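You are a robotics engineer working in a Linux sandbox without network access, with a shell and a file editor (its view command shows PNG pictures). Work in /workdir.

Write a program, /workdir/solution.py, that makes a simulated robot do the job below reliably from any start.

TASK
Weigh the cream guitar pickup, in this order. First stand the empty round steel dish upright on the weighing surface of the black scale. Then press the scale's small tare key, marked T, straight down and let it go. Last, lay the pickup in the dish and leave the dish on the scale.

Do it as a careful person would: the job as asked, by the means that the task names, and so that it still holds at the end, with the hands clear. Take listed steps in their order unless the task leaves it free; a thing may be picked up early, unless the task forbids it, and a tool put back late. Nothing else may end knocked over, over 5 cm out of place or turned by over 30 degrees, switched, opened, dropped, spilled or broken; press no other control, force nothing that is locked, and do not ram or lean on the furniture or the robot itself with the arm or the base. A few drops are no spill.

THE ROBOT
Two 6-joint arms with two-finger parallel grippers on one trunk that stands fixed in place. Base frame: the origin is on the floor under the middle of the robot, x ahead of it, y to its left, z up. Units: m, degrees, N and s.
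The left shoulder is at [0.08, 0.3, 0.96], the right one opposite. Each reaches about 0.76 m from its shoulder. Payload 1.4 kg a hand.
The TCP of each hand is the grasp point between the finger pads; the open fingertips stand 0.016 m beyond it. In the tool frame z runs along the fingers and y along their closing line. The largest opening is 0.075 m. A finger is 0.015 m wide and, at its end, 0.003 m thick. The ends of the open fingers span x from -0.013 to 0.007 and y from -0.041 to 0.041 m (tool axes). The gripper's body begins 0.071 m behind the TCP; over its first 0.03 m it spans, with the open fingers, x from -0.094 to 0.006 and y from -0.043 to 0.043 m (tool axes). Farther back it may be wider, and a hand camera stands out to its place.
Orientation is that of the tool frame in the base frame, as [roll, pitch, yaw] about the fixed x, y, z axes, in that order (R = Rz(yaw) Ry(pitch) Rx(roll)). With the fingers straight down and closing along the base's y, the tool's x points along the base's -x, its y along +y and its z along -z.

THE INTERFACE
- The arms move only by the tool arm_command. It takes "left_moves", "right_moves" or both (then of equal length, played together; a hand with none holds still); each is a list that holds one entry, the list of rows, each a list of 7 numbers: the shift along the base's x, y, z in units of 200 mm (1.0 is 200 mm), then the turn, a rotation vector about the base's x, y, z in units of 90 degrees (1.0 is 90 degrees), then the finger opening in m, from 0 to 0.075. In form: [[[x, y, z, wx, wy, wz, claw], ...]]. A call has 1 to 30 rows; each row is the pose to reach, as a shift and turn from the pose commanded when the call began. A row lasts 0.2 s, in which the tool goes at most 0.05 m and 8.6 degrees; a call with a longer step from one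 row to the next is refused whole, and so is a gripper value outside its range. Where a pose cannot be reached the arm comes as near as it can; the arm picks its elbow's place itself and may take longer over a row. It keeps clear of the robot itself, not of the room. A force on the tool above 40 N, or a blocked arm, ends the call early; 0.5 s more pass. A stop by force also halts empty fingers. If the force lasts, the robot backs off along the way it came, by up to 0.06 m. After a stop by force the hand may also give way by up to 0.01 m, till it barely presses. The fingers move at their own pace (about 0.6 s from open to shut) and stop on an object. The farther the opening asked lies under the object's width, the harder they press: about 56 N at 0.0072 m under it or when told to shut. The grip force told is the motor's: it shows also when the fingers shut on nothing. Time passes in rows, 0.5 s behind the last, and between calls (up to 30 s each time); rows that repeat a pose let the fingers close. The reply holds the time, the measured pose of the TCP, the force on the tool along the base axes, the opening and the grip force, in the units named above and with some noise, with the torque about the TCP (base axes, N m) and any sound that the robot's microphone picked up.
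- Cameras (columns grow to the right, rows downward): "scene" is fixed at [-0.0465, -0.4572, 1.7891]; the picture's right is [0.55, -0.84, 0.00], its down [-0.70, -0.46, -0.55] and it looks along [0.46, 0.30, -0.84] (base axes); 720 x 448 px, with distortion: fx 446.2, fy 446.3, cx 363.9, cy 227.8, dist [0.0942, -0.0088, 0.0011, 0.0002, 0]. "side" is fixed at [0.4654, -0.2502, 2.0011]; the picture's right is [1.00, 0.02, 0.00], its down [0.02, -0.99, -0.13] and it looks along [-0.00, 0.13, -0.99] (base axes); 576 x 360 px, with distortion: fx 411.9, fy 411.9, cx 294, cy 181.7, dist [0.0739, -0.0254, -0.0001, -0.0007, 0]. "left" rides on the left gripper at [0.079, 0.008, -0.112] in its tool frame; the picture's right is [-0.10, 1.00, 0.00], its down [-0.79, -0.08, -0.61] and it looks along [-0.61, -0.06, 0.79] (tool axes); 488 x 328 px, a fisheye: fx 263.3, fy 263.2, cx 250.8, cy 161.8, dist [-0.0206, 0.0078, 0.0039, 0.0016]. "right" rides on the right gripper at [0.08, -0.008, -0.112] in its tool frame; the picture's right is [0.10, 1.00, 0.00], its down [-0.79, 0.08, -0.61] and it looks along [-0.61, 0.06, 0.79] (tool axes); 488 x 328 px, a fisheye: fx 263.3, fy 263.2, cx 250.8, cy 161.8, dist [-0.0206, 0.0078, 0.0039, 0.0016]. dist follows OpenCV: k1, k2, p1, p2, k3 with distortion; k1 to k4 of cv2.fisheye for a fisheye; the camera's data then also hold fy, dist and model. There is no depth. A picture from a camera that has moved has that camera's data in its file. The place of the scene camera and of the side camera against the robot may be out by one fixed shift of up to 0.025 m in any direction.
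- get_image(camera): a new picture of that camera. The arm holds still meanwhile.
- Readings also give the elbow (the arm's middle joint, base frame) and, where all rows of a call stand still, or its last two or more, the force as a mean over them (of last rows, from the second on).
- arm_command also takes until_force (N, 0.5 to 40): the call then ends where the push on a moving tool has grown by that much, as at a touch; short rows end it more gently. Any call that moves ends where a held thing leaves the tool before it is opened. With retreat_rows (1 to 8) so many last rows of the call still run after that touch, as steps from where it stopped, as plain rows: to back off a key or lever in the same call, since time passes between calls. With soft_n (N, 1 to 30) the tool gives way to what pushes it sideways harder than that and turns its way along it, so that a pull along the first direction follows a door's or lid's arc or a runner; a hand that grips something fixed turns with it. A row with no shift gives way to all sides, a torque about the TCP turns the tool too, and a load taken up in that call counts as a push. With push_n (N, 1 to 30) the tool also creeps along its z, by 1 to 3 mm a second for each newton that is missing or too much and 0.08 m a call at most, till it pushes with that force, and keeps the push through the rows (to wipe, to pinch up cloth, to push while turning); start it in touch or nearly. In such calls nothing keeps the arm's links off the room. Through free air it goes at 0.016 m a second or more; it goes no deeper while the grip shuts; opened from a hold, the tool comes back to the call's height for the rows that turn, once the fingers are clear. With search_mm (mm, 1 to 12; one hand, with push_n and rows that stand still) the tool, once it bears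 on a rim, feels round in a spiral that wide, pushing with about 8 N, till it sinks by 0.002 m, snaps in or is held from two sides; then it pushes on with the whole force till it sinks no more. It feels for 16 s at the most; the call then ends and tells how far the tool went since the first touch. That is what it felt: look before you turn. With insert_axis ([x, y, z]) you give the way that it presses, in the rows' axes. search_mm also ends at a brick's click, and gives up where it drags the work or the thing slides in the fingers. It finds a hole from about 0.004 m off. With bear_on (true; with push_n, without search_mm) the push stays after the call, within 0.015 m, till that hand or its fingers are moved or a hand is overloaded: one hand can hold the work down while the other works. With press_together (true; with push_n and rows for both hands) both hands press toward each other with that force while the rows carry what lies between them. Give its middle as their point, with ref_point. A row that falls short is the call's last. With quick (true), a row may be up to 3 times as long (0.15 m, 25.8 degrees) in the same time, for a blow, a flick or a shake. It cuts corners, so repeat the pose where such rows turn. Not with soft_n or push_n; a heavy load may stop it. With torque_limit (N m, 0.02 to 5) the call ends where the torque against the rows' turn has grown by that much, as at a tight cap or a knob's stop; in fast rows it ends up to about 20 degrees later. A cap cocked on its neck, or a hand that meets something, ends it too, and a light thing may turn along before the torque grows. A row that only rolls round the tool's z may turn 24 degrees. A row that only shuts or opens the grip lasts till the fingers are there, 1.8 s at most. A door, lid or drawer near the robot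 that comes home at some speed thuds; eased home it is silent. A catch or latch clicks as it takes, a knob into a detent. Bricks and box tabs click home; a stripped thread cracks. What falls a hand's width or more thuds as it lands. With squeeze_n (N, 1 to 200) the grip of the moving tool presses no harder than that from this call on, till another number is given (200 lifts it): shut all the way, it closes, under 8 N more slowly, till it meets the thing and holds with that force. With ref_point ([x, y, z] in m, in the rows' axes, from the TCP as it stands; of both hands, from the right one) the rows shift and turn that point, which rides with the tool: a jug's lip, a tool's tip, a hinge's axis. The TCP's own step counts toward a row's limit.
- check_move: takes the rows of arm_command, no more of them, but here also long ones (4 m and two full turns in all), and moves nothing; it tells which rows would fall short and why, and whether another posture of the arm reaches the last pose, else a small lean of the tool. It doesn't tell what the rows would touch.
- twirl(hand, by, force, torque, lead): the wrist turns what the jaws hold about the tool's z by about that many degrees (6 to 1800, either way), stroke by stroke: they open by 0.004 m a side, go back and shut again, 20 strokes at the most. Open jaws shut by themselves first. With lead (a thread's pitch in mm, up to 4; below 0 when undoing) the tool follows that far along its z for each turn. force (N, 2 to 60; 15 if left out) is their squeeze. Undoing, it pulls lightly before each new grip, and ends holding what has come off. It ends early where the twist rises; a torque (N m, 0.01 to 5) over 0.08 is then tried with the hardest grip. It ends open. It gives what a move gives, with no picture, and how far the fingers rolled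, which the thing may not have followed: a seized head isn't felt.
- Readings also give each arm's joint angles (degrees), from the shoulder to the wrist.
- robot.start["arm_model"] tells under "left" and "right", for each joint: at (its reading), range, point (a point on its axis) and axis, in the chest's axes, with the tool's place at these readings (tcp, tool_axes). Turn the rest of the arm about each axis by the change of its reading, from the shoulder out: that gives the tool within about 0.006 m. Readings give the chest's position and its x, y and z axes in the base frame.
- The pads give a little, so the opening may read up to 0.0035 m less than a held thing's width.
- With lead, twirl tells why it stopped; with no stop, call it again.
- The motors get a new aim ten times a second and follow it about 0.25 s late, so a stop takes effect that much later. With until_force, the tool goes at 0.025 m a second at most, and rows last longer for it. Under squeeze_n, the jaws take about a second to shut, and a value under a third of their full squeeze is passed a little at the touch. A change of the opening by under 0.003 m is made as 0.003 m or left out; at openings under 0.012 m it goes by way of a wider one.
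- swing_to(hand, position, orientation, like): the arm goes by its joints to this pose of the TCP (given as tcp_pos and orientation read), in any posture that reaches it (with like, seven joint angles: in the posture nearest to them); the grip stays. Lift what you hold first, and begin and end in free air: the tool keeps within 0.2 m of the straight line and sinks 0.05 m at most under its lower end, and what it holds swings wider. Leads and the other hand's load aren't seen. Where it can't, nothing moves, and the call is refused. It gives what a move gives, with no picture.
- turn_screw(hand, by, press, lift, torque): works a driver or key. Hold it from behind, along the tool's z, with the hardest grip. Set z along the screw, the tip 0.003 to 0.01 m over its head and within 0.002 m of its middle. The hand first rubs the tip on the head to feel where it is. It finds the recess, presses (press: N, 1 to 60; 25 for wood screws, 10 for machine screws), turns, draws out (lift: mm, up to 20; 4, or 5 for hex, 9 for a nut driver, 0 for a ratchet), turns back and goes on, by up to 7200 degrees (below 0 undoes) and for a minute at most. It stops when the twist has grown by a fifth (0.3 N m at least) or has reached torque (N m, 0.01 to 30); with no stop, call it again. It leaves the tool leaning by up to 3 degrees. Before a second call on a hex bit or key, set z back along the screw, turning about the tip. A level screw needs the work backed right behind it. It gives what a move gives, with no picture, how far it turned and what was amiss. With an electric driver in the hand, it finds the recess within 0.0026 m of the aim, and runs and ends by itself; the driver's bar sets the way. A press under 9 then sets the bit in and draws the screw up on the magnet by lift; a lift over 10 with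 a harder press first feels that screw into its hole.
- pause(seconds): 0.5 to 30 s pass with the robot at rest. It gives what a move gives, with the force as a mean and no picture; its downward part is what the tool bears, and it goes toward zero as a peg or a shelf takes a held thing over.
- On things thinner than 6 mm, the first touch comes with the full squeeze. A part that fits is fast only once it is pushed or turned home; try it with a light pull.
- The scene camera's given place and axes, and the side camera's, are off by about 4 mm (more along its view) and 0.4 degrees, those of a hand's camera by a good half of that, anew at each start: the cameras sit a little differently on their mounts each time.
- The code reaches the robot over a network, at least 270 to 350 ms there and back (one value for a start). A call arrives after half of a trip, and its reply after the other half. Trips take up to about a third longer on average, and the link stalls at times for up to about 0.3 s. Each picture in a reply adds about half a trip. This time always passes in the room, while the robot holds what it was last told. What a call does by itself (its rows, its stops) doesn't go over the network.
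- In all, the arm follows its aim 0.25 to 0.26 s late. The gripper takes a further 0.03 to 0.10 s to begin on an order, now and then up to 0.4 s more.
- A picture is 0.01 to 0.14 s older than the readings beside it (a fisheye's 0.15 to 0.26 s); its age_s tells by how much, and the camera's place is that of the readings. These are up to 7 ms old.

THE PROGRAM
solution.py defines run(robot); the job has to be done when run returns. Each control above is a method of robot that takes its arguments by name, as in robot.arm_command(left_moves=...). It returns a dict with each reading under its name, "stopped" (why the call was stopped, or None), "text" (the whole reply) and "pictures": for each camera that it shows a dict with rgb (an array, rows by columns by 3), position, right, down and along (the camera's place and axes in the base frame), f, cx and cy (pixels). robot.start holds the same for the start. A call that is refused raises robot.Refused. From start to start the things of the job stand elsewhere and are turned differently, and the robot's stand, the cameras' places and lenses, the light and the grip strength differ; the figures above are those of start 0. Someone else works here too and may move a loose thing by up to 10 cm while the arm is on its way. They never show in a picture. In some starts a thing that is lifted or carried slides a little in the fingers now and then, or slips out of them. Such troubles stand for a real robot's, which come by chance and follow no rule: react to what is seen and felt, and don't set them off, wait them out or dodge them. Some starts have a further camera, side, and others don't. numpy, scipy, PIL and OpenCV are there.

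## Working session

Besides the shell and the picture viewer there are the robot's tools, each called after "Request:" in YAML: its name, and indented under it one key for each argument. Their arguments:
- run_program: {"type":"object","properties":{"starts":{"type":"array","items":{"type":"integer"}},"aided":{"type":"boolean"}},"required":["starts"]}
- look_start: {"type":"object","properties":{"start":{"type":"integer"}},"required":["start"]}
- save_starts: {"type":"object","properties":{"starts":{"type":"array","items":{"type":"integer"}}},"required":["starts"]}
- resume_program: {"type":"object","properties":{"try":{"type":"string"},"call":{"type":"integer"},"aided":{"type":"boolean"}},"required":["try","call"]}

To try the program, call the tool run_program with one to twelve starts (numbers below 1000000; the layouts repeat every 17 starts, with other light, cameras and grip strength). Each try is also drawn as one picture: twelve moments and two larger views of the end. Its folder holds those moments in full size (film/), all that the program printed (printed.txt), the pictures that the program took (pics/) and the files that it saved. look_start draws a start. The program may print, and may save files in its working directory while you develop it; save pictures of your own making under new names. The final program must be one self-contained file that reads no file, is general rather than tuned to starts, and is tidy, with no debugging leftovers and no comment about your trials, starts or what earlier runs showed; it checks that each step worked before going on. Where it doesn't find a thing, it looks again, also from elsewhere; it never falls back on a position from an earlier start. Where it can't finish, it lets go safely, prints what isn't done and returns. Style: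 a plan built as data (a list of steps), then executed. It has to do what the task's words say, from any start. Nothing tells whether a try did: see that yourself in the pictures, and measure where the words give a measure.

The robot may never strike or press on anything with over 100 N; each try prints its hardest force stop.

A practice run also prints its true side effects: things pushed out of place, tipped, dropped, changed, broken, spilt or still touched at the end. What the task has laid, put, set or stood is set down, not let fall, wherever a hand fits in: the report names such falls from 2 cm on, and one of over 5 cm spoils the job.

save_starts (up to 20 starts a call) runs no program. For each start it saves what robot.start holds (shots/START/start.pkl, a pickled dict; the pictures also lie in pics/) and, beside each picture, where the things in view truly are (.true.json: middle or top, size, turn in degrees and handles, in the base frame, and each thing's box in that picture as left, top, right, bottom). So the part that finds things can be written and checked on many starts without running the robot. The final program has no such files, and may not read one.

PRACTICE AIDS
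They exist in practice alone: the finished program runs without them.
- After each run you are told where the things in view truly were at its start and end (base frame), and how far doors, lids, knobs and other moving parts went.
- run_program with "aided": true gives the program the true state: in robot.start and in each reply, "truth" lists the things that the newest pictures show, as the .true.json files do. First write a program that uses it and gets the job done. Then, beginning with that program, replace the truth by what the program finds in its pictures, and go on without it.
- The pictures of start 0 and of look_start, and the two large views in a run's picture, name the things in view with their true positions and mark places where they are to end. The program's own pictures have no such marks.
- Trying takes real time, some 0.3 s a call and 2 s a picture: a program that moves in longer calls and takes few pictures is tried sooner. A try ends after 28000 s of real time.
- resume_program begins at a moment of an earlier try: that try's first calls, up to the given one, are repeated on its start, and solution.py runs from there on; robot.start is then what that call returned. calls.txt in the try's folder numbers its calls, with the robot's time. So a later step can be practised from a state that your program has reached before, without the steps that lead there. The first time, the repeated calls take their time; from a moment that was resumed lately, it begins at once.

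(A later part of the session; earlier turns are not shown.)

Request:
run_program:
  starts: [6009,6010,6011,6012,6013,6014,6015,6016,6020]

```text
start 6009: the program ran to its end; ended at 234 s after 98 calls; force stops 0; side effects: none; picture: runs/052_start6009/film.png
truly, at the start (base frame, m): steel parts dish middle [0.654, -0.394, 0.921], turned -20.0 degrees; bench scale pan top [0.603, -0.07, 0.918], turned -90.0 degrees; bench scale tare button middle [0.499, -0.125, 0.919], slid to -0.0 (shut 0.0, open 0.002); cream humbucker pickup middle [0.64, -0.206, 0.909], turned -145.0 degrees; parts dish top [0.654, -0.394, 0.914], turned -20.0 degrees; bench scale middle [0.585, -0.07, 0.909], turned -90.0 degrees
truly, at the end (base frame, m): steel parts dish middle [0.604, -0.067, 0.939], turned 14.0 degrees; bench scale pan top [0.603, -0.07, 0.918], turned -90.0 degrees; bench scale tare button middle [0.499, -0.125, 0.919], slid to -0.0 (shut 0.0, open 0.002); cream humbucker pickup middle [0.607, -0.07, 0.941], turned -156.0 degrees; parts dish top [0.604, -0.067, 0.932], turned 14.0 degrees; bench scale middle [0.585, -0.07, 0.909], turned -90.0 degrees; potentiometer middle [0.844, -0.315, 1.073], turned 180.0 degrees; black control knob middle [0.844, -0.315, 0.993], turned -180.0 degrees; amber control knob middle [0.845, -0.412, 0.993], turned -180.0 degrees; potentiometer middle [0.844, -0.412, 1.073], turned 180.0 degrees
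truly, parts that move: bench scale tare button slides from 0 (shut) to 2 (open) mm: -0 at the start, -0 to 2 on the way, -0 at the end; third left parts cabinet drawer slides from 0 (shut) to 125 (open) mm: 0 at the start, 0 to 0 on the way, 0 at the end; second left parts cabinet drawer slides from 0 (shut) to 125 (open) mm: 0 at the start, 0 to 0 on the way, 0 at the end; bottom left parts cabinet drawer slides from 0 (shut) to 125 (open) mm: 0 at the start, 0 to 0 on the way, 0 at the end; top left parts cabinet drawer slides from 0 (shut) to 125 (open) mm: 0 at the start, 0 to 0 on the way, 0 at the end; third second parts cabinet drawer slides from 0 (shut) to 125 (open) mm: 0 at the start, 0 to 0 on the way, 0 at the end; bottom second parts cabinet drawer slides from 0 (shut) to 125 (open) mm: 0 at the start, 0 to 0 on the way, 0 at the end; second second parts cabinet drawer slides from 0 (shut) to 125 (open) mm: 0 at the start, 0 to 0 on the way, 0 at the end
Done: the pickup lies in the dish on the tared scale.

start 6010: the program ran to its end; ended at 223 s after 88 calls; force stops 0; side effects: none; picture: runs/052_start6010/film.png
truly, at the start (base frame, m): steel parts dish middle [0.523, -0.419, 0.921], turned -44.0 degrees; bench scale pan top [0.608, -0.073, 0.918], turned -90.0 degrees; bench scale tare button middle [0.504, -0.128, 0.919], slid to -0.0 (shut 0.0, open 0.002); cream humbucker pickup middle [0.514, -0.241, 0.909], turned -161.0 degrees; parts dish top [0.523, -0.419, 0.914], turned -44.0 degrees; bench scale middle [0.59, -0.073, 0.909], turned -90.0 degrees
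truly, at the end (base frame, m): steel parts dish middle [0.61, -0.073, 0.939], turned -1.0 degrees; bench scale pan top [0.608, -0.073, 0.918], turned -90.0 degrees; bench scale tare button middle [0.504, -0.128, 0.919], slid to -0.0 (shut 0.0, open 0.002); cream humbucker pickup middle [0.616, -0.074, 0.941], turned -158.0 degrees; parts dish top [0.61, -0.073, 0.932], turned -1.0 degrees; bench scale middle [0.59, -0.073, 0.909], turned -90.0 degrees; potentiometer middle [0.794, -0.362, 1.073], turned 180.0 degrees; amber control knob middle [0.795, -0.362, 0.993], turned -180.0 degrees; potentiometer middle [0.794, -0.265, 1.073], turned 180.0 degrees; black control knob middle [0.794, -0.265, 0.993], turned -180.0 degrees; neck screw middle [0.778, -0.268, 0.915], turned -171.0 degrees; third second parts cabinet drawer middle [0.813, -0.361, 1.002], slid to 0.0 (shut 0.0, open 0.125); second second parts cabinet drawer middle [0.813, -0.361, 1.075], slid to 0.0 (shut 0.0, open 0.125); third left parts cabinet drawer middle [0.813, -0.264, 1.002], slid to 0.0 (shut 0.0, open 0.125); second left parts cabinet drawer middle [0.813, -0.264, 1.075], slid to 0.0 (shut 0.0, open 0.125); bottom second parts cabinet drawer middle [0.813, -0.361, 0.929], slid to 0.0 (shut 0.0, open 0.125)
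truly, parts that move: bench scale tare button slides from 0 (shut) to 2 (open) mm: -0 at the start, -0 to 2 on the way, -0 at the end; third second parts cabinet drawer slides from 0 (shut) to 125 (open) mm: 0 at the start, 0 to 0 on the way, 0 at the end; second second parts cabinet drawer slides from 0 (shut) to 125 (open) mm: 0 at the start, 0 to 0 on the way, 0 at the end; third left parts cabinet drawer slides from 0 (shut) to 125 (open) mm: 0 at the start, 0 to 0 on the way, 0 at the end; second left parts cabinet drawer slides from 0 (shut) to 125 (open) mm: 0 at the start, 0 to 0 on the way, 0 at the end; bottom second parts cabinet drawer slides from 0 (shut) to 125 (open) mm: 0 at the start, 0 to 0 on the way, 0 at the end; bottom left parts cabinet drawer slides from 0 (shut) to 125 (open) mm: 0 at the start, 0 to 0 on the way, 0 at the end; top left parts cabinet drawer slides from 0 (shut) to 125 (open) mm: 0 at the start, 0 to 0 on the way, 0 at the end
Done: the pickup lies in the dish on the tared scale.

start 6011: the program ran to its end; ended at 232 s after 93 calls; force stops 0; side effects: none; picture: runs/052_start6011/film.png
truly, at the start (base frame, m): steel parts dish middle [0.568, -0.487, 0.921], turned 156.0 degrees; bench scale pan top [0.608, -0.116, 0.918], turned -90.0 degrees; bench scale tare button middle [0.504, -0.171, 0.919], slid to -0.0 (shut 0.0, open 0.002); cream humbucker pickup middle [0.535, -0.326, 0.909], turned 26.0 degrees; parts dish top [0.568, -0.487, 0.914], turned 156.0 degrees
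truly, at the end (base frame, m): steel parts dish middle [0.606, -0.114, 0.939], turned -166.0 degrees; bench scale pan top [0.608, -0.116, 0.918], turned -90.0 degrees; bench scale tare button middle [0.504, -0.171, 0.919], slid to -0.0 (shut 0.0, open 0.002); cream humbucker pickup middle [0.607, -0.113, 0.941], turned 20.0 degrees; parts dish top [0.606, -0.114, 0.932], turned -166.0 degrees; bench scale middle [0.59, -0.116, 0.909], turned -90.0 degrees; amber control knob middle [0.795, -0.362, 0.993], turned -180.0 degrees; black control knob middle [0.794, -0.265, 0.993], turned -180.0 degrees; third second parts cabinet drawer middle [0.813, -0.361, 1.002], slid to 0.0 (shut 0.0, open 0.125); second second parts cabinet drawer middle [0.813, -0.361, 1.075], slid to 0.0 (shut 0.0, open 0.125); third left parts cabinet drawer middle [0.813, -0.264, 1.002], slid to 0.0 (shut 0.0, open 0.125); second left parts cabinet drawer middle [0.813, -0.264, 1.075], slid to 0.0 (shut 0.0, open 0.125); bottom second parts cabinet drawer middle [0.813, -0.361, 0.929], slid to 0.0 (shut 0.0, open 0.125); third third parts cabinet drawer middle [0.813, -0.458, 1.002], slid to 0.0 (shut 0.0, open 0.125); second third parts cabinet drawer middle [0.813, -0.458, 1.075], slid to 0.0 (shut 0.0, open 0.125); top second parts cabinet drawer middle [0.813, -0.361, 1.148], slid to 0.0 (shut 0.0, open 0.125)
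truly, parts that move: bench scale tare button slides from 0 (shut) to 2 (open) mm: -0 at the start, -0 to 2 on the way, -0 at the end; third second parts cabinet drawer slides from 0 (shut) to 125 (open) mm: 0 at the start, 0 to 0 on the way, 0 at the end; second second parts cabinet drawer slides from 0 (shut) to 125 (open) mm: 0 at the start, 0 to 0 on the way, 0 at the end; third left parts cabinet drawer slides from 0 (shut) to 125 (open) mm: 0 at the start, 0 to 0 on the way, 0 at the end; second left parts cabinet drawer slides from 0 (shut) to 125 (open) mm: 0 at the start, 0 to 0 on the way, 0 at the end; bottom second parts cabinet drawer slides from 0 (shut) to 125 (open) mm: 0 at the start, 0 to 0 on the way, 0 at the end; third third parts cabinet drawer slides from 0 (shut) to 125 (open) mm: 0 at the start, 0 to 0 on the way, 0 at the end; bottom left parts cabinet drawer slides from 0 (shut) to 125 (open) mm: 0 at the start, 0 to 0 on the way, 0 at the end
Done: the pickup lies in the dish on the tared scale.

start 6012: the program ran to its end; ended at 286 s after 120 calls; force stops 0; side effects: none; picture: runs/052_start6012/film.png
truly, at the start (base frame, m): steel parts dish middle [0.553, -0.414, 0.921], turned 30.0 degrees; bench scale pan top [0.608, 0.014, 0.918], turned -90.0 degrees; bench scale tare button middle [0.504, -0.041, 0.919], slid to -0.0 (shut 0.0, open 0.002); cream humbucker pickup middle [0.573, -0.165, 0.909], turned -174.0 degrees; parts dish top [0.553, -0.414, 0.914], turned 30.0 degrees; bench scale middle [0.59, 0.014, 0.909], turned -90.0 degrees
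truly, at the end (base frame, m): steel parts dish middle [0.608, 0.012, 0.939], turned 100.0 degrees; bench scale pan top [0.608, 0.014, 0.918], turned -90.0 degrees; bench scale tare button middle [0.504, -0.041, 0.919], slid to -0.0 (shut 0.0, open 0.002); cream humbucker pickup middle [0.604, 0.008, 0.941], turned -151.0 degrees; parts dish top [0.608, 0.012, 0.932], turned 100.0 degrees; bench scale middle [0.59, 0.014, 0.909], turned -90.0 degrees; amber control knob middle [0.795, -0.362, 0.993], turned -180.0 degrees; black control knob middle [0.794, -0.265, 0.993], turned -180.0 degrees; third second parts cabinet drawer middle [0.813, -0.361, 1.002], slid to 0.0 (shut 0.0, open 0.125); second second parts cabinet drawer middle [0.813, -0.361, 1.075], slid to 0.0 (shut 0.0, open 0.125); third left parts cabinet drawer middle [0.813, -0.264, 1.002], slid to 0.0 (shut 0.0, open 0.125); second left parts cabinet drawer middle [0.813, -0.264, 1.075], slid to 0.0 (shut 0.0, open 0.125); bottom second parts cabinet drawer middle [0.813, -0.361, 0.929], slid to 0.0 (shut 0.0, open 0.125); third third parts cabinet drawer middle [0.813, -0.458, 1.002], slid to 0.0 (shut 0.0, open 0.125); second third parts cabinet drawer middle [0.813, -0.458, 1.075], slid to 0.0 (shut 0.0, open 0.125); top second parts cabinet drawer middle [0.813, -0.361, 1.148], slid to 0.0 (shut 0.0, open 0.125)
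truly, parts that move: bench scale tare button slides from 0 (shut) to 2 (open) mm: -0 at the start, -0 to 2 on the way, -0 at the end; third second parts cabinet drawer slides from 0 (shut) to 125 (open) mm: 0 at the start, 0 to 0 on the way, 0 at the end; second second parts cabinet drawer slides from 0 (shut) to 125 (open) mm: 0 at the start, 0 to 0 on the way, 0 at the end; third left parts cabinet drawer slides from 0 (shut) to 125 (open) mm: 0 at the start, 0 to 0 on the way, 0 at the end; second left parts cabinet drawer slides from 0 (shut) to 125 (open) mm: 0 at the start, 0 to 0 on the way, 0 at the end; bottom second parts cabinet drawer slides from 0 (shut) to 125 (open) mm: 0 at the start, 0 to 0 on the way, 0 at the end; third third parts cabinet drawer slides from 0 (shut) to 125 (open) mm: 0 at the start, 0 to 0 on the way, 0 at the end; bottom left parts cabinet drawer slides from 0 (shut) to 125 (open) mm: 0 at the start, 0 to 0 on the way, 0 at the end
Trying to stand the dish on the scale: the dish is not where it was.
Done: the pickup lies in the dish on the tared scale.

start 6013: the program ran to its end; ended at 276 s after 110 calls; force stops 0; side effects: none; picture: runs/052_start6013/film.png
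truly, at the start (base frame, m): steel parts dish middle [0.612, -0.409, 0.921], turned 99.0 degrees; bench scale pan top [0.608, 0.031, 0.918], turned -90.0 degrees; bench scale tare button middle [0.504, -0.024, 0.919], slid to -0.0 (shut 0.0, open 0.002); cream humbucker pickup middle [0.586, -0.236, 0.909], turned -18.0 degrees; parts dish top [0.612, -0.409, 0.914], turned 99.0 degrees; bench scale middle [0.59, 0.031, 0.909], turned -90.0 degrees
truly, at the end (base frame, m): steel parts dish middle [0.612, 0.033, 0.939], turned 145.0 degrees; bench scale pan top [0.608, 0.031, 0.918], turned -90.0 degrees; bench scale tare button middle [0.504, -0.024, 0.919], slid to -0.0 (shut 0.0, open 0.002); cream humbucker pickup middle [0.619, 0.034, 0.941], turned 31.0 degrees; parts dish top [0.612, 0.033, 0.932], turned 145.0 degrees; bench scale middle [0.59, 0.031, 0.909], turned -90.0 degrees; amber control knob middle [0.795, -0.362, 0.993], turned -180.0 degrees; potentiometer middle [0.794, -0.362, 1.073], turned 180.0 degrees; potentiometer middle [0.794, -0.265, 1.073], turned 180.0 degrees; black control knob middle [0.794, -0.265, 0.993], turned -180.0 degrees; third second parts cabinet drawer middle [0.813, -0.361, 1.002], slid to 0.0 (shut 0.0, open 0.125); second second parts cabinet drawer middle [0.813, -0.361, 1.075], slid to 0.0 (shut 0.0, open 0.125); third left parts cabinet drawer middle [0.813, -0.264, 1.002], slid to 0.0 (shut 0.0, open 0.125); second left parts cabinet drawer middle [0.813, -0.264, 1.075], slid to 0.0 (shut 0.0, open 0.125); bottom second parts cabinet drawer middle [0.813, -0.361, 0.929], slid to 0.0 (shut 0.0, open 0.125); third third parts cabinet drawer middle [0.813, -0.458, 1.002], slid to 0.0 (shut 0.0, open 0.125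)
truly, parts that move: bench scale tare button slides from 0 (shut) to 2 (open) mm: -0 at the start, -0 to 2 on the way, -0 at the end; third second parts cabinet drawer slides from 0 (shut) to 125 (open) mm: 0 at the start, 0 to 0 on the way, 0 at the end; second second parts cabinet drawer slides from 0 (shut) to 125 (open) mm: 0 at the start, 0 to 0 on the way, 0 at the end; third left parts cabinet drawer slides from 0 (shut) to 125 (open) mm: 0 at the start, 0 to 0 on the way, 0 at the end; second left parts cabinet drawer slides from 0 (shut) to 125 (open) mm: 0 at the start, 0 to 0 on the way, 0 at the end; bottom second parts cabinet drawer slides from 0 (shut) to 125 (open) mm: 0 at the start, 0 to 0 on the way, 0 at the end; third third parts cabinet drawer slides from 0 (shut) to 125 (open) mm: 0 at the start, 0 to 0 on the way, 0 at the end; bottom left parts cabinet drawer slides from 0 (shut) to 125 (open) mm: 0 at the start, 0 to 0 on the way, 0 at the end
Trying to stand the dish on the scale: the dish is not where it was.
Done: the pickup lies in the dish on the tared scale.

start 6014: the program ran to its end; ended at 242 s after 97 calls; force stops 0; side effects: none; picture: runs/052_start6014/film.png
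truly, at the start (base frame, m): steel parts dish middle [0.632, -0.316, 0.921], turned -16.0 degrees; bench scale pan top [0.608, 0.013, 0.918], turned -90.0 degrees; bench scale tare button middle [0.504, -0.042, 0.919], slid to -0.0 (shut 0.0, open 0.002); cream humbucker pickup middle [0.676, -0.15, 0.909], turned -32.0 degrees; parts dish top [0.632, -0.316, 0.914], turned -16.0 degrees; bench scale middle [0.59, 0.013, 0.909], turned -90.0 degrees
truly, at the end (base frame, m): steel parts dish middle [0.609, 0.017, 0.939], turned -3.0 degrees; bench scale pan top [0.608, 0.013, 0.918], turned -90.0 degrees; bench scale tare button middle [0.504, -0.042, 0.919], slid to -0.0 (shut 0.0, open 0.002); cream humbucker pickup middle [0.62, 0.02, 0.941], turned 31.0 degrees; parts dish top [0.609, 0.017, 0.932], turned -3.0 degrees; bench scale middle [0.59, 0.013, 0.909], turned -90.0 degrees; amber control knob middle [0.795, -0.362, 0.993], turned -180.0 degrees; black control knob middle [0.794, -0.265, 0.993], turned -180.0 degrees; neck screw middle [0.778, -0.268, 0.915], turned -171.0 degrees; third second parts cabinet drawer middle [0.813, -0.361, 1.002], slid to 0.0 (shut 0.0, open 0.125); second second parts cabinet drawer middle [0.813, -0.361, 1.075], slid to 0.0 (shut 0.0, open 0.125); third left parts cabinet drawer middle [0.813, -0.264, 1.002], slid to 0.0 (shut 0.0, open 0.125); second left parts cabinet drawer middle [0.813, -0.264, 1.075], slid to 0.0 (shut 0.0, open 0.125); bottom second parts cabinet drawer middle [0.813, -0.361, 0.929], slid to 0.0 (shut 0.0, open 0.125); top second parts cabinet drawer middle [0.813, -0.361, 1.148], slid to 0.0 (shut 0.0, open 0.125); third third parts cabinet drawer middle [0.813, -0.458, 1.002], slid to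 0.0 (shut 0.0, open 0.125)
truly, parts that move: bench scale tare button slides from 0 (shut) to 2 (open) mm: -0 at the start, -0 to 2 on the way, -0 at the end; third second parts cabinet drawer slides from 0 (shut) to 125 (open) mm: 0 at the start, 0 to 0 on the way, 0 at the end; second second parts cabinet drawer slides from 0 (shut) to 125 (open) mm: 0 at the start, 0 to 0 on the way, 0 at the end; third left parts cabinet drawer slides from 0 (shut) to 125 (open) mm: 0 at the start, 0 to 0 on the way, 0 at the end; second left parts cabinet drawer slides from 0 (shut) to 125 (open) mm: 0 at the start, 0 to 0 on the way, 0 at the end; bottom second parts cabinet drawer slides from 0 (shut) to 125 (open) mm: 0 at the start, 0 to 0 on the way, 0 at the end; bottom left parts cabinet drawer slides from 0 (shut) to 125 (open) mm: 0 at the start, 0 to 0 on the way, 0 at the end; top left parts cabinet drawer slides from 0 (shut) to 125 (open) mm: 0 at the start, 0 to 0 on the way, 0 at the end
Done: the pickup lies in the dish on the tared scale.

start 6015: the program ran to its end; ended at 224 s after 92 calls; force stops 0; side effects: none; picture: runs/052_start6015/film.png
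truly, at the start (base frame, m): steel parts dish middle [0.628, -0.487, 0.921], turned 10.0 degrees; bench scale pan top [0.608, -0.062, 0.918], turned -90.0 degrees; bench scale tare button middle [0.504, -0.117, 0.919], slid to -0.0 (shut 0.0, open 0.002); cream humbucker pickup middle [0.628, -0.232, 0.909], turned -87.0 degrees; parts dish top [0.628, -0.487, 0.914], turned 10.0 degrees; bench scale middle [0.59, -0.062, 0.909], turned -90.0 degrees
truly, at the end (base frame, m): steel parts dish middle [0.608, -0.059, 0.939], turned 55.0 degrees; bench scale pan top [0.608, -0.062, 0.918], turned -90.0 degrees; bench scale tare button middle [0.504, -0.117, 0.919], slid to -0.0 (shut 0.0, open 0.002); cream humbucker pickup middle [0.615, -0.056, 0.941], turned -67.0 degrees; parts dish top [0.608, -0.059, 0.932], turned 55.0 degrees; bench scale middle [0.59, -0.062, 0.909], turned -90.0 degrees; potentiometer middle [0.794, -0.362, 1.073], turned 180.0 degrees; amber control knob middle [0.795, -0.362, 0.993], turned -180.0 degrees; potentiometer middle [0.794, -0.265, 1.073], turned 180.0 degrees; black control knob middle [0.794, -0.265, 0.993], turned -180.0 degrees; third second parts cabinet drawer middle [0.813, -0.361, 1.002], slid to 0.0 (shut 0.0, open 0.125); second second parts cabinet drawer middle [0.813, -0.361, 1.075], slid to 0.0 (shut 0.0, open 0.125); third left parts cabinet drawer middle [0.813, -0.264, 1.002], slid to 0.0 (shut 0.0, open 0.125); second left parts cabinet drawer middle [0.813, -0.264, 1.075], slid to 0.0 (shut 0.0, open 0.125); bottom second parts cabinet drawer middle [0.813, -0.361, 0.929], slid to 0.0 (shut 0.0, open 0.125); third third parts cabinet drawer middle [0.813, -0.458, 1.002], slid to 0.0 (shut 0.0, open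 0.125)
truly, parts that move: bench scale tare button slides from 0 (shut) to 2 (open) mm: -0 at the start, -0 to 2 on the way, -0 at the end; third second parts cabinet drawer slides from 0 (shut) to 125 (open) mm: 0 at the start, 0 to 0 on the way, 0 at the end; second second parts cabinet drawer slides from 0 (shut) to 125 (open) mm: 0 at the start, 0 to 0 on the way, 0 at the end; third left parts cabinet drawer slides from 0 (shut) to 125 (open) mm: 0 at the start, 0 to 0 on the way, 0 at the end; second left parts cabinet drawer slides from 0 (shut) to 125 (open) mm: 0 at the start, 0 to 0 on the way, 0 at the end; bottom second parts cabinet drawer slides from 0 (shut) to 125 (open) mm: 0 at the start, 0 to 0 on the way, 0 at the end; third third parts cabinet drawer slides from 0 (shut) to 125 (open) mm: 0 at the start, 0 to 0 on the way, 0 at the end; bottom left parts cabinet drawer slides from 0 (shut) to 125 (open) mm: 0 at the start, 0 to 0 on the way, 0 at the end
Done: the pickup lies in the dish on the tared scale.

start 6016: the program ran to its end; ended at 418 s after 131 calls; force stops 0; side effects: none; picture: runs/052_start6016/film.png
truly, at the start (base frame, m): steel parts dish middle [0.629, -0.303, 0.921], turned -45.0 degrees; bench scale pan top [0.608, 0.011, 0.918], turned -90.0 degrees; bench scale tare button middle [0.504, -0.044, 0.919], slid to -0.0 (shut 0.0, open 0.002); cream humbucker pickup middle [0.694, -0.154, 0.909], turned -167.0 degrees; parts dish top [0.629, -0.303, 0.914], turned -45.0 degrees; bench scale middle [0.59, 0.011, 0.909], turned -90.0 degrees; bottom left parts cabinet drawer middle [0.813, -0.264, 0.929], slid to 0.0 (shut 0.0, open 0.125); bottom second parts cabinet drawer middle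 [0.813, -0.361, 0.929], slid to 0.0 (shut 0.0, open 0.125); third left parts cabinet drawer middle [0.813, -0.264, 1.002], slid to 0.0 (shut 0.0, open 0.125); third second parts cabinet drawer middle [0.813, -0.361, 1.002], slid to 0.0 (shut 0.0, open 0.125); right cupboard door middle [0.457, -0.425, 0.47], turned to 0.0 degrees (shut 0.0, open 105.0); tremolo spring middle [0.8, -0.482, 0.916], turned -171.0 degrees; spare bridge post middle [0.8, -0.459, 0.995], turned -171.0 degrees; tremolo spring middle [0.812, -0.458, 0.916], turned -180.0 degrees; bottom third parts cabinet drawer middle [0.813, -0.458, 0.929], slid to 0.0 (shut 0.0, open 0.125); spare bridge post middle [0.812, -0.435, 0.995], turned 180.0 degrees
truly, at the end (base frame, m): steel parts dish middle [0.608, 0.013, 0.939], turned -5.0 degrees; bench scale pan top [0.608, 0.011, 0.918], turned -90.0 degrees; bench scale tare button middle [0.504, -0.044, 0.919], slid to -0.0 (shut 0.0, open 0.002); cream humbucker pickup middle [0.615, 0.013, 0.941], turned 121.0 degrees; parts dish top [0.608, 0.013, 0.932], turned -5.0 degrees; bench scale middle [0.59, 0.011, 0.909], turned -90.0 degrees; amber control knob middle [0.795, -0.362, 0.993], turned -180.0 degrees; third second parts cabinet drawer middle [0.813, -0.361, 1.002], slid to 0.0 (shut 0.0, open 0.125); second second parts cabinet drawer middle [0.813, -0.361, 1.075], slid to 0.0 (shut 0.0, open 0.125); third left parts cabinet drawer middle [0.813, -0.264, 1.002], slid to 0.0 (shut 0.0, open 0.125); bottom second parts cabinet drawer middle [0.813, -0.361, 0.929], slid to 0.0 (shut 0.0, open 0.125); second left parts cabinet drawer middle [0.813, -0.264, 1.075], slid to 0.0 (shut 0.0, open 0.125); third third parts cabinet drawer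 middle [0.813, -0.458, 1.002], slid to 0.0 (shut 0.0, open 0.125); second third parts cabinet drawer middle [0.813, -0.458, 1.075], slid to 0.0 (shut 0.0, open 0.125); top second parts cabinet drawer middle [0.813, -0.361, 1.148], slid to 0.0 (shut 0.0, open 0.125); bottom left parts cabinet drawer middle [0.813, -0.264, 0.929], slid to 0.0 (shut 0.0, open 0.125)
truly, parts that move: bench scale tare button slides from 0 (shut) to 2 (open) mm: -0 at the start, -0 to 2 on the way, -0 at the end; bottom left parts cabinet drawer slides from 0 (shut) to 125 (open) mm: 0 at the start, 0 to 0 on the way, 0 at the end; bottom second parts cabinet drawer slides from 0 (shut) to 125 (open) mm: 0 at the start, 0 to 0 on the way, 0 at the end; third left parts cabinet drawer slides from 0 (shut) to 125 (open) mm: 0 at the start, 0 to 0 on the way, 0 at the end; third second parts cabinet drawer slides from 0 (shut) to 125 (open) mm: 0 at the start, 0 to 0 on the way, 0 at the end; right cupboard door turns from 0 (shut) to 105 (open) degrees: 0 at the start, 0 to 0 on the way, 0 at the end; bottom third parts cabinet drawer slides from 0 (shut) to 125 (open) mm: 0 at the start, 0 to 0 on the way, 0 at the end; second left parts cabinet drawer slides from 0 (shut) to 125 (open) mm: 0 at the start, 0 to 0 on the way, 0 at the end
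Trying to lay the pickup in the dish: the move ended early: stopped in row 9 (right hand): the held thing left the tool; the commanded pose is now the measured one.
Done: the pickup lies in the dish on the tared scale.

start 6020: the program ran to its end; ended at 230 s after 95 calls; force stops 0; side effects: none; picture: runs/052_start6020/film.png
truly, at the start (base frame, m): steel parts dish middle [0.536, -0.453, 0.921], turned 103.0 degrees; bench scale pan top [0.608, -0.138, 0.918], turned -90.0 degrees; bench scale tare button middle [0.504, -0.193, 0.919], slid to -0.0 (shut 0.0, open 0.002); cream humbucker pickup middle [0.596, -0.29, 0.909], turned -56.0 degrees; parts dish top [0.536, -0.453, 0.914], turned 103.0 degrees
truly, at the end (base frame, m): steel parts dish middle [0.61, -0.139, 0.939], turned 140.0 degrees; bench scale pan top [0.608, -0.138, 0.918], turned -90.0 degrees; bench scale tare button middle [0.504, -0.193, 0.919], slid to -0.0 (shut 0.0, open 0.002); cream humbucker pickup middle [0.617, -0.136, 0.941], turned -75.0 degrees; parts dish top [0.61, -0.139, 0.932], turned 140.0 degrees; bench scale middle [0.59, -0.138, 0.909], turned -90.0 degrees; amber control knob middle [0.795, -0.362, 0.993], turned -180.0 degrees; black control knob middle [0.794, -0.265, 0.993], turned -180.0 degrees; third second parts cabinet drawer middle [0.813, -0.361, 1.002], slid to 0.0 (shut 0.0, open 0.125); second second parts cabinet drawer middle [0.813, -0.361, 1.075], slid to 0.0 (shut 0.0, open 0.125); third left parts cabinet drawer middle [0.813, -0.264, 1.002], slid to 0.0 (shut 0.0, open 0.125); second left parts cabinet drawer middle [0.813, -0.264, 1.075], slid to 0.0 (shut 0.0, open 0.125); bottom second parts cabinet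 drawer middle [0.813, -0.361, 0.929], slid to 0.0 (shut 0.0, open 0.125); third third parts cabinet drawer middle [0.813, -0.458, 1.002], slid to 0.0 (shut 0.0, open 0.125); top second parts cabinet drawer middle [0.813, -0.361, 1.148], slid to 0.0 (shut 0.0, open 0.125); second third parts cabinet drawer middle [0.813, -0.458, 1.075], slid to 0.0 (shut 0.0, open 0.125)
truly, parts that move: bench scale tare button slides from 0 (shut) to 2 (open) mm: -0 at the start, -0 to 2 on the way, -0 at the end; third second parts cabinet drawer slides from 0 (shut) to 125 (open) mm: 0 at the start, 0 to 0 on the way, 0 at the end; second second parts cabinet drawer slides from 0 (shut) to 125 (open) mm: 0 at the start, 0 to 0 on the way, 0 at the end; third left parts cabinet drawer slides from 0 (shut) to 125 (open) mm: 0 at the start, 0 to 0 on the way, 0 at the end; bottom second parts cabinet drawer slides from 0 (shut) to 125 (open) mm: 0 at the start, 0 to 0 on the way, 0 at the end; second left parts cabinet drawer slides from 0 (shut) to 125 (open) mm: 0 at the start, 0 to 0 on the way, 0 at the end; third third parts cabinet drawer slides from 0 (shut) to 125 (open) mm: 0 at the start, 0 to 0 on the way, 0 at the end; bottom left parts cabinet drawer slides from 0 (shut) to 125 (open) mm: 0 at the start, 0 to 0 on the way, 0 at the end
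Done: the pickup lies in the dish on the tared scale.
```

```bash
cd /workdir/dev; cmp /workdir/solution.py /workdir/dev/final_touch.py && echo same; cat t_seq.py; python3 t_seq.py "051_*" "052_*"; ls -la /workdir/view/displays.png
```

```text
same
from lib import *
import json
rows=[]
runs=sorted(r for p in sys.argv[1:] for r in glob.glob('/workdir/runs/'+p))
for d in runs:
    ims=[]
    files=sorted(glob.glob(d+'/pics/*_right.png'))[1:]
    crops=[]
    for f in files:
        pic=json.load(open(f[:-4]+'.json')); pic['rgb']=cv2.imread(f)[...,::-1]
        v=View(pic)
        hs=best_first(h for z in (0.88,0.9,0.92) for h in LADEN_SCALE.find(v,np.array([.5,-.05]),0.13,z))
        if not hs or hs[0][0]<0.7: continue
        p=hs[0][1]; a,b=np.meshgrid(np.linspace(.04,-.04,96),np.linspace(.02,-.02,48))
        uv=v.project(p.at(DISPLAY_MIDDLE+np.stack([b,a,0*a],-1)))
        im=cv2.remap(np.ascontiguousarray(pic['rgb'][...,::-1]),uv.astype(np.float32),None,cv2.INTER_CUBIC)
        cv2.putText(im,os.path.basename(f)[:3],(0,9),0,.33,(0,255,255),1); crops.append(im)
    crops=crops[-13:]
    head=np.zeros((48,50,3),np.uint8); cv2.putText(head,d[-4:],(2,28),0,.5,(255,255,255),1)
    rows.append(np.hstack([head]+[np.zeros((48,96,3),np.uint8)]*(13-len(crops))+crops))
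cv2.imwrite('/workdir/view/displays.png',np.vstack(rows))
-rw-r--r-- 1 agent agent 1742147 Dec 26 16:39 /workdir/view/displays.png
```

View /workdir/view/displays.png

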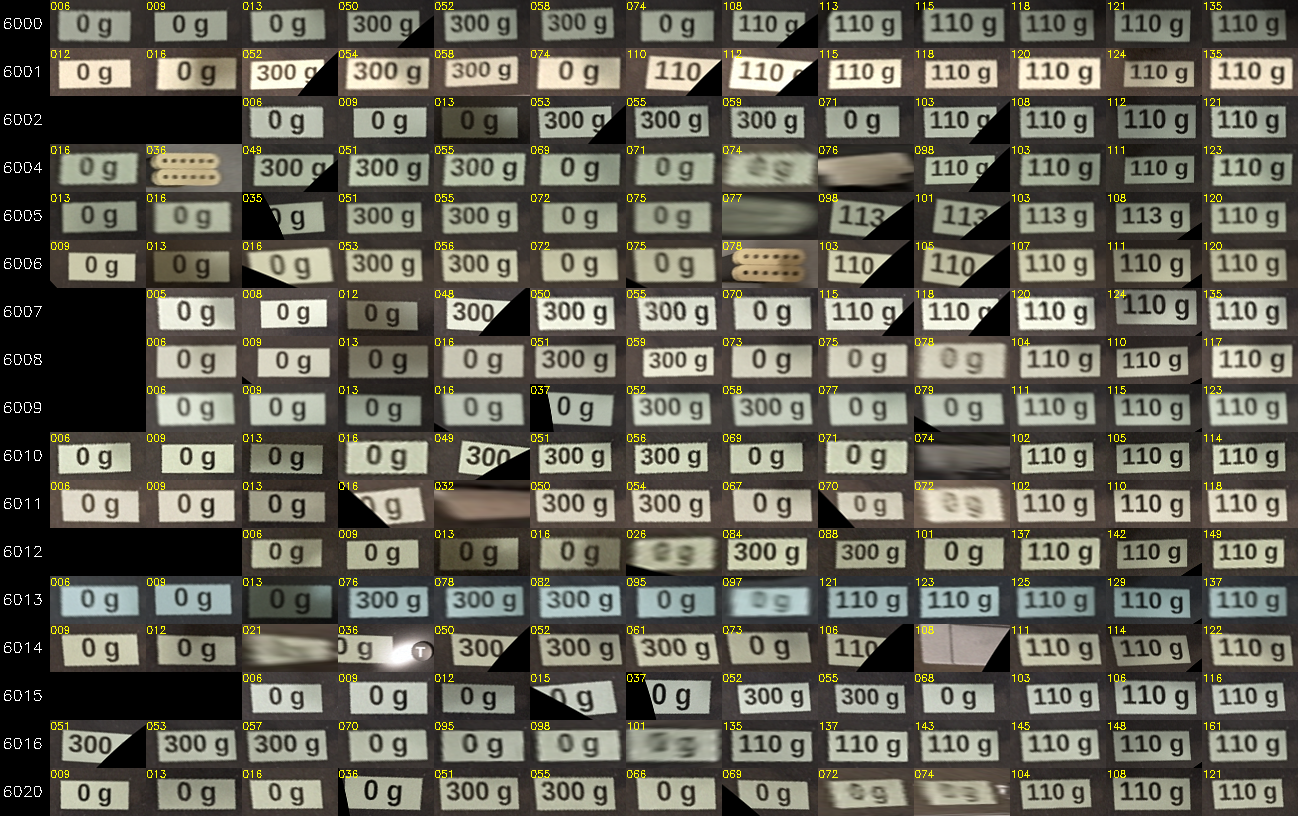

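```bash
cd /workdir; ls runs | tail -20; for d in runs/051_* runs/052_*; do echo "== $d"; cat $d/printed.txt; done | head -120; grep -n -i -E "truth|start ?[0-9]|debug|open\(|pickle|imwrite|np\.save" solution.py
```

```text
049_start202
049_start5012
050_start5012
051_start6000
051_start6001
051_start6002
051_start6004
051_start6005
051_start6006
051_start6007
051_start6008
052_start6009
052_start6010
052_start6011
052_start6012
052_start6013
052_start6014
052_start6015
052_start6016
052_start6020
== runs/051_start6000
Done: the pickup lies in the dish on the tared scale.
== runs/051_start6001
Done: the pickup lies in the dish on the tared scale.
== runs/051_start6002
Done: the pickup lies in the dish on the tared scale.
== runs/051_start6004
Done: the pickup lies in the dish on the tared scale.
== runs/051_start6005
Done: the pickup lies in the dish on the tared scale.
== runs/051_start6006
Done: the pickup lies in the dish on the tared scale.
== runs/051_start6007
Done: the pickup lies in the dish on the tared scale.
== runs/051_start6008
Done: the pickup lies in the dish on the tared scale.
== runs/052_start6009
Done: the pickup lies in the dish on the tared scale.
== runs/052_start6010
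Done: the pickup lies in the dish on the tared scale.
== runs/052_start6011
Done: the pickup lies in the dish on the tared scale.
== runs/052_start6012
Trying to stand the dish on the scale: the dish is not where it was.
Done: the pickup lies in the dish on the tared scale.
== runs/052_start6013
Trying to stand the dish on the scale: the dish is not where it was.
Done: the pickup lies in the dish on the tared scale.
== runs/052_start6014
Done: the pickup lies in the dish on the tared scale.
== runs/052_start6015
Done: the pickup lies in the dish on the tared scale.
== runs/052_start6016
Trying to lay the pickup in the dish: the move ended early: stopped in row 9 (right hand): the held thing left the tool; the commanded pose is now the measured one.
Done: the pickup lies in the dish on the tared scale.
== runs/052_start6020
Done: the pickup lies in the dish on the tared scale.
```

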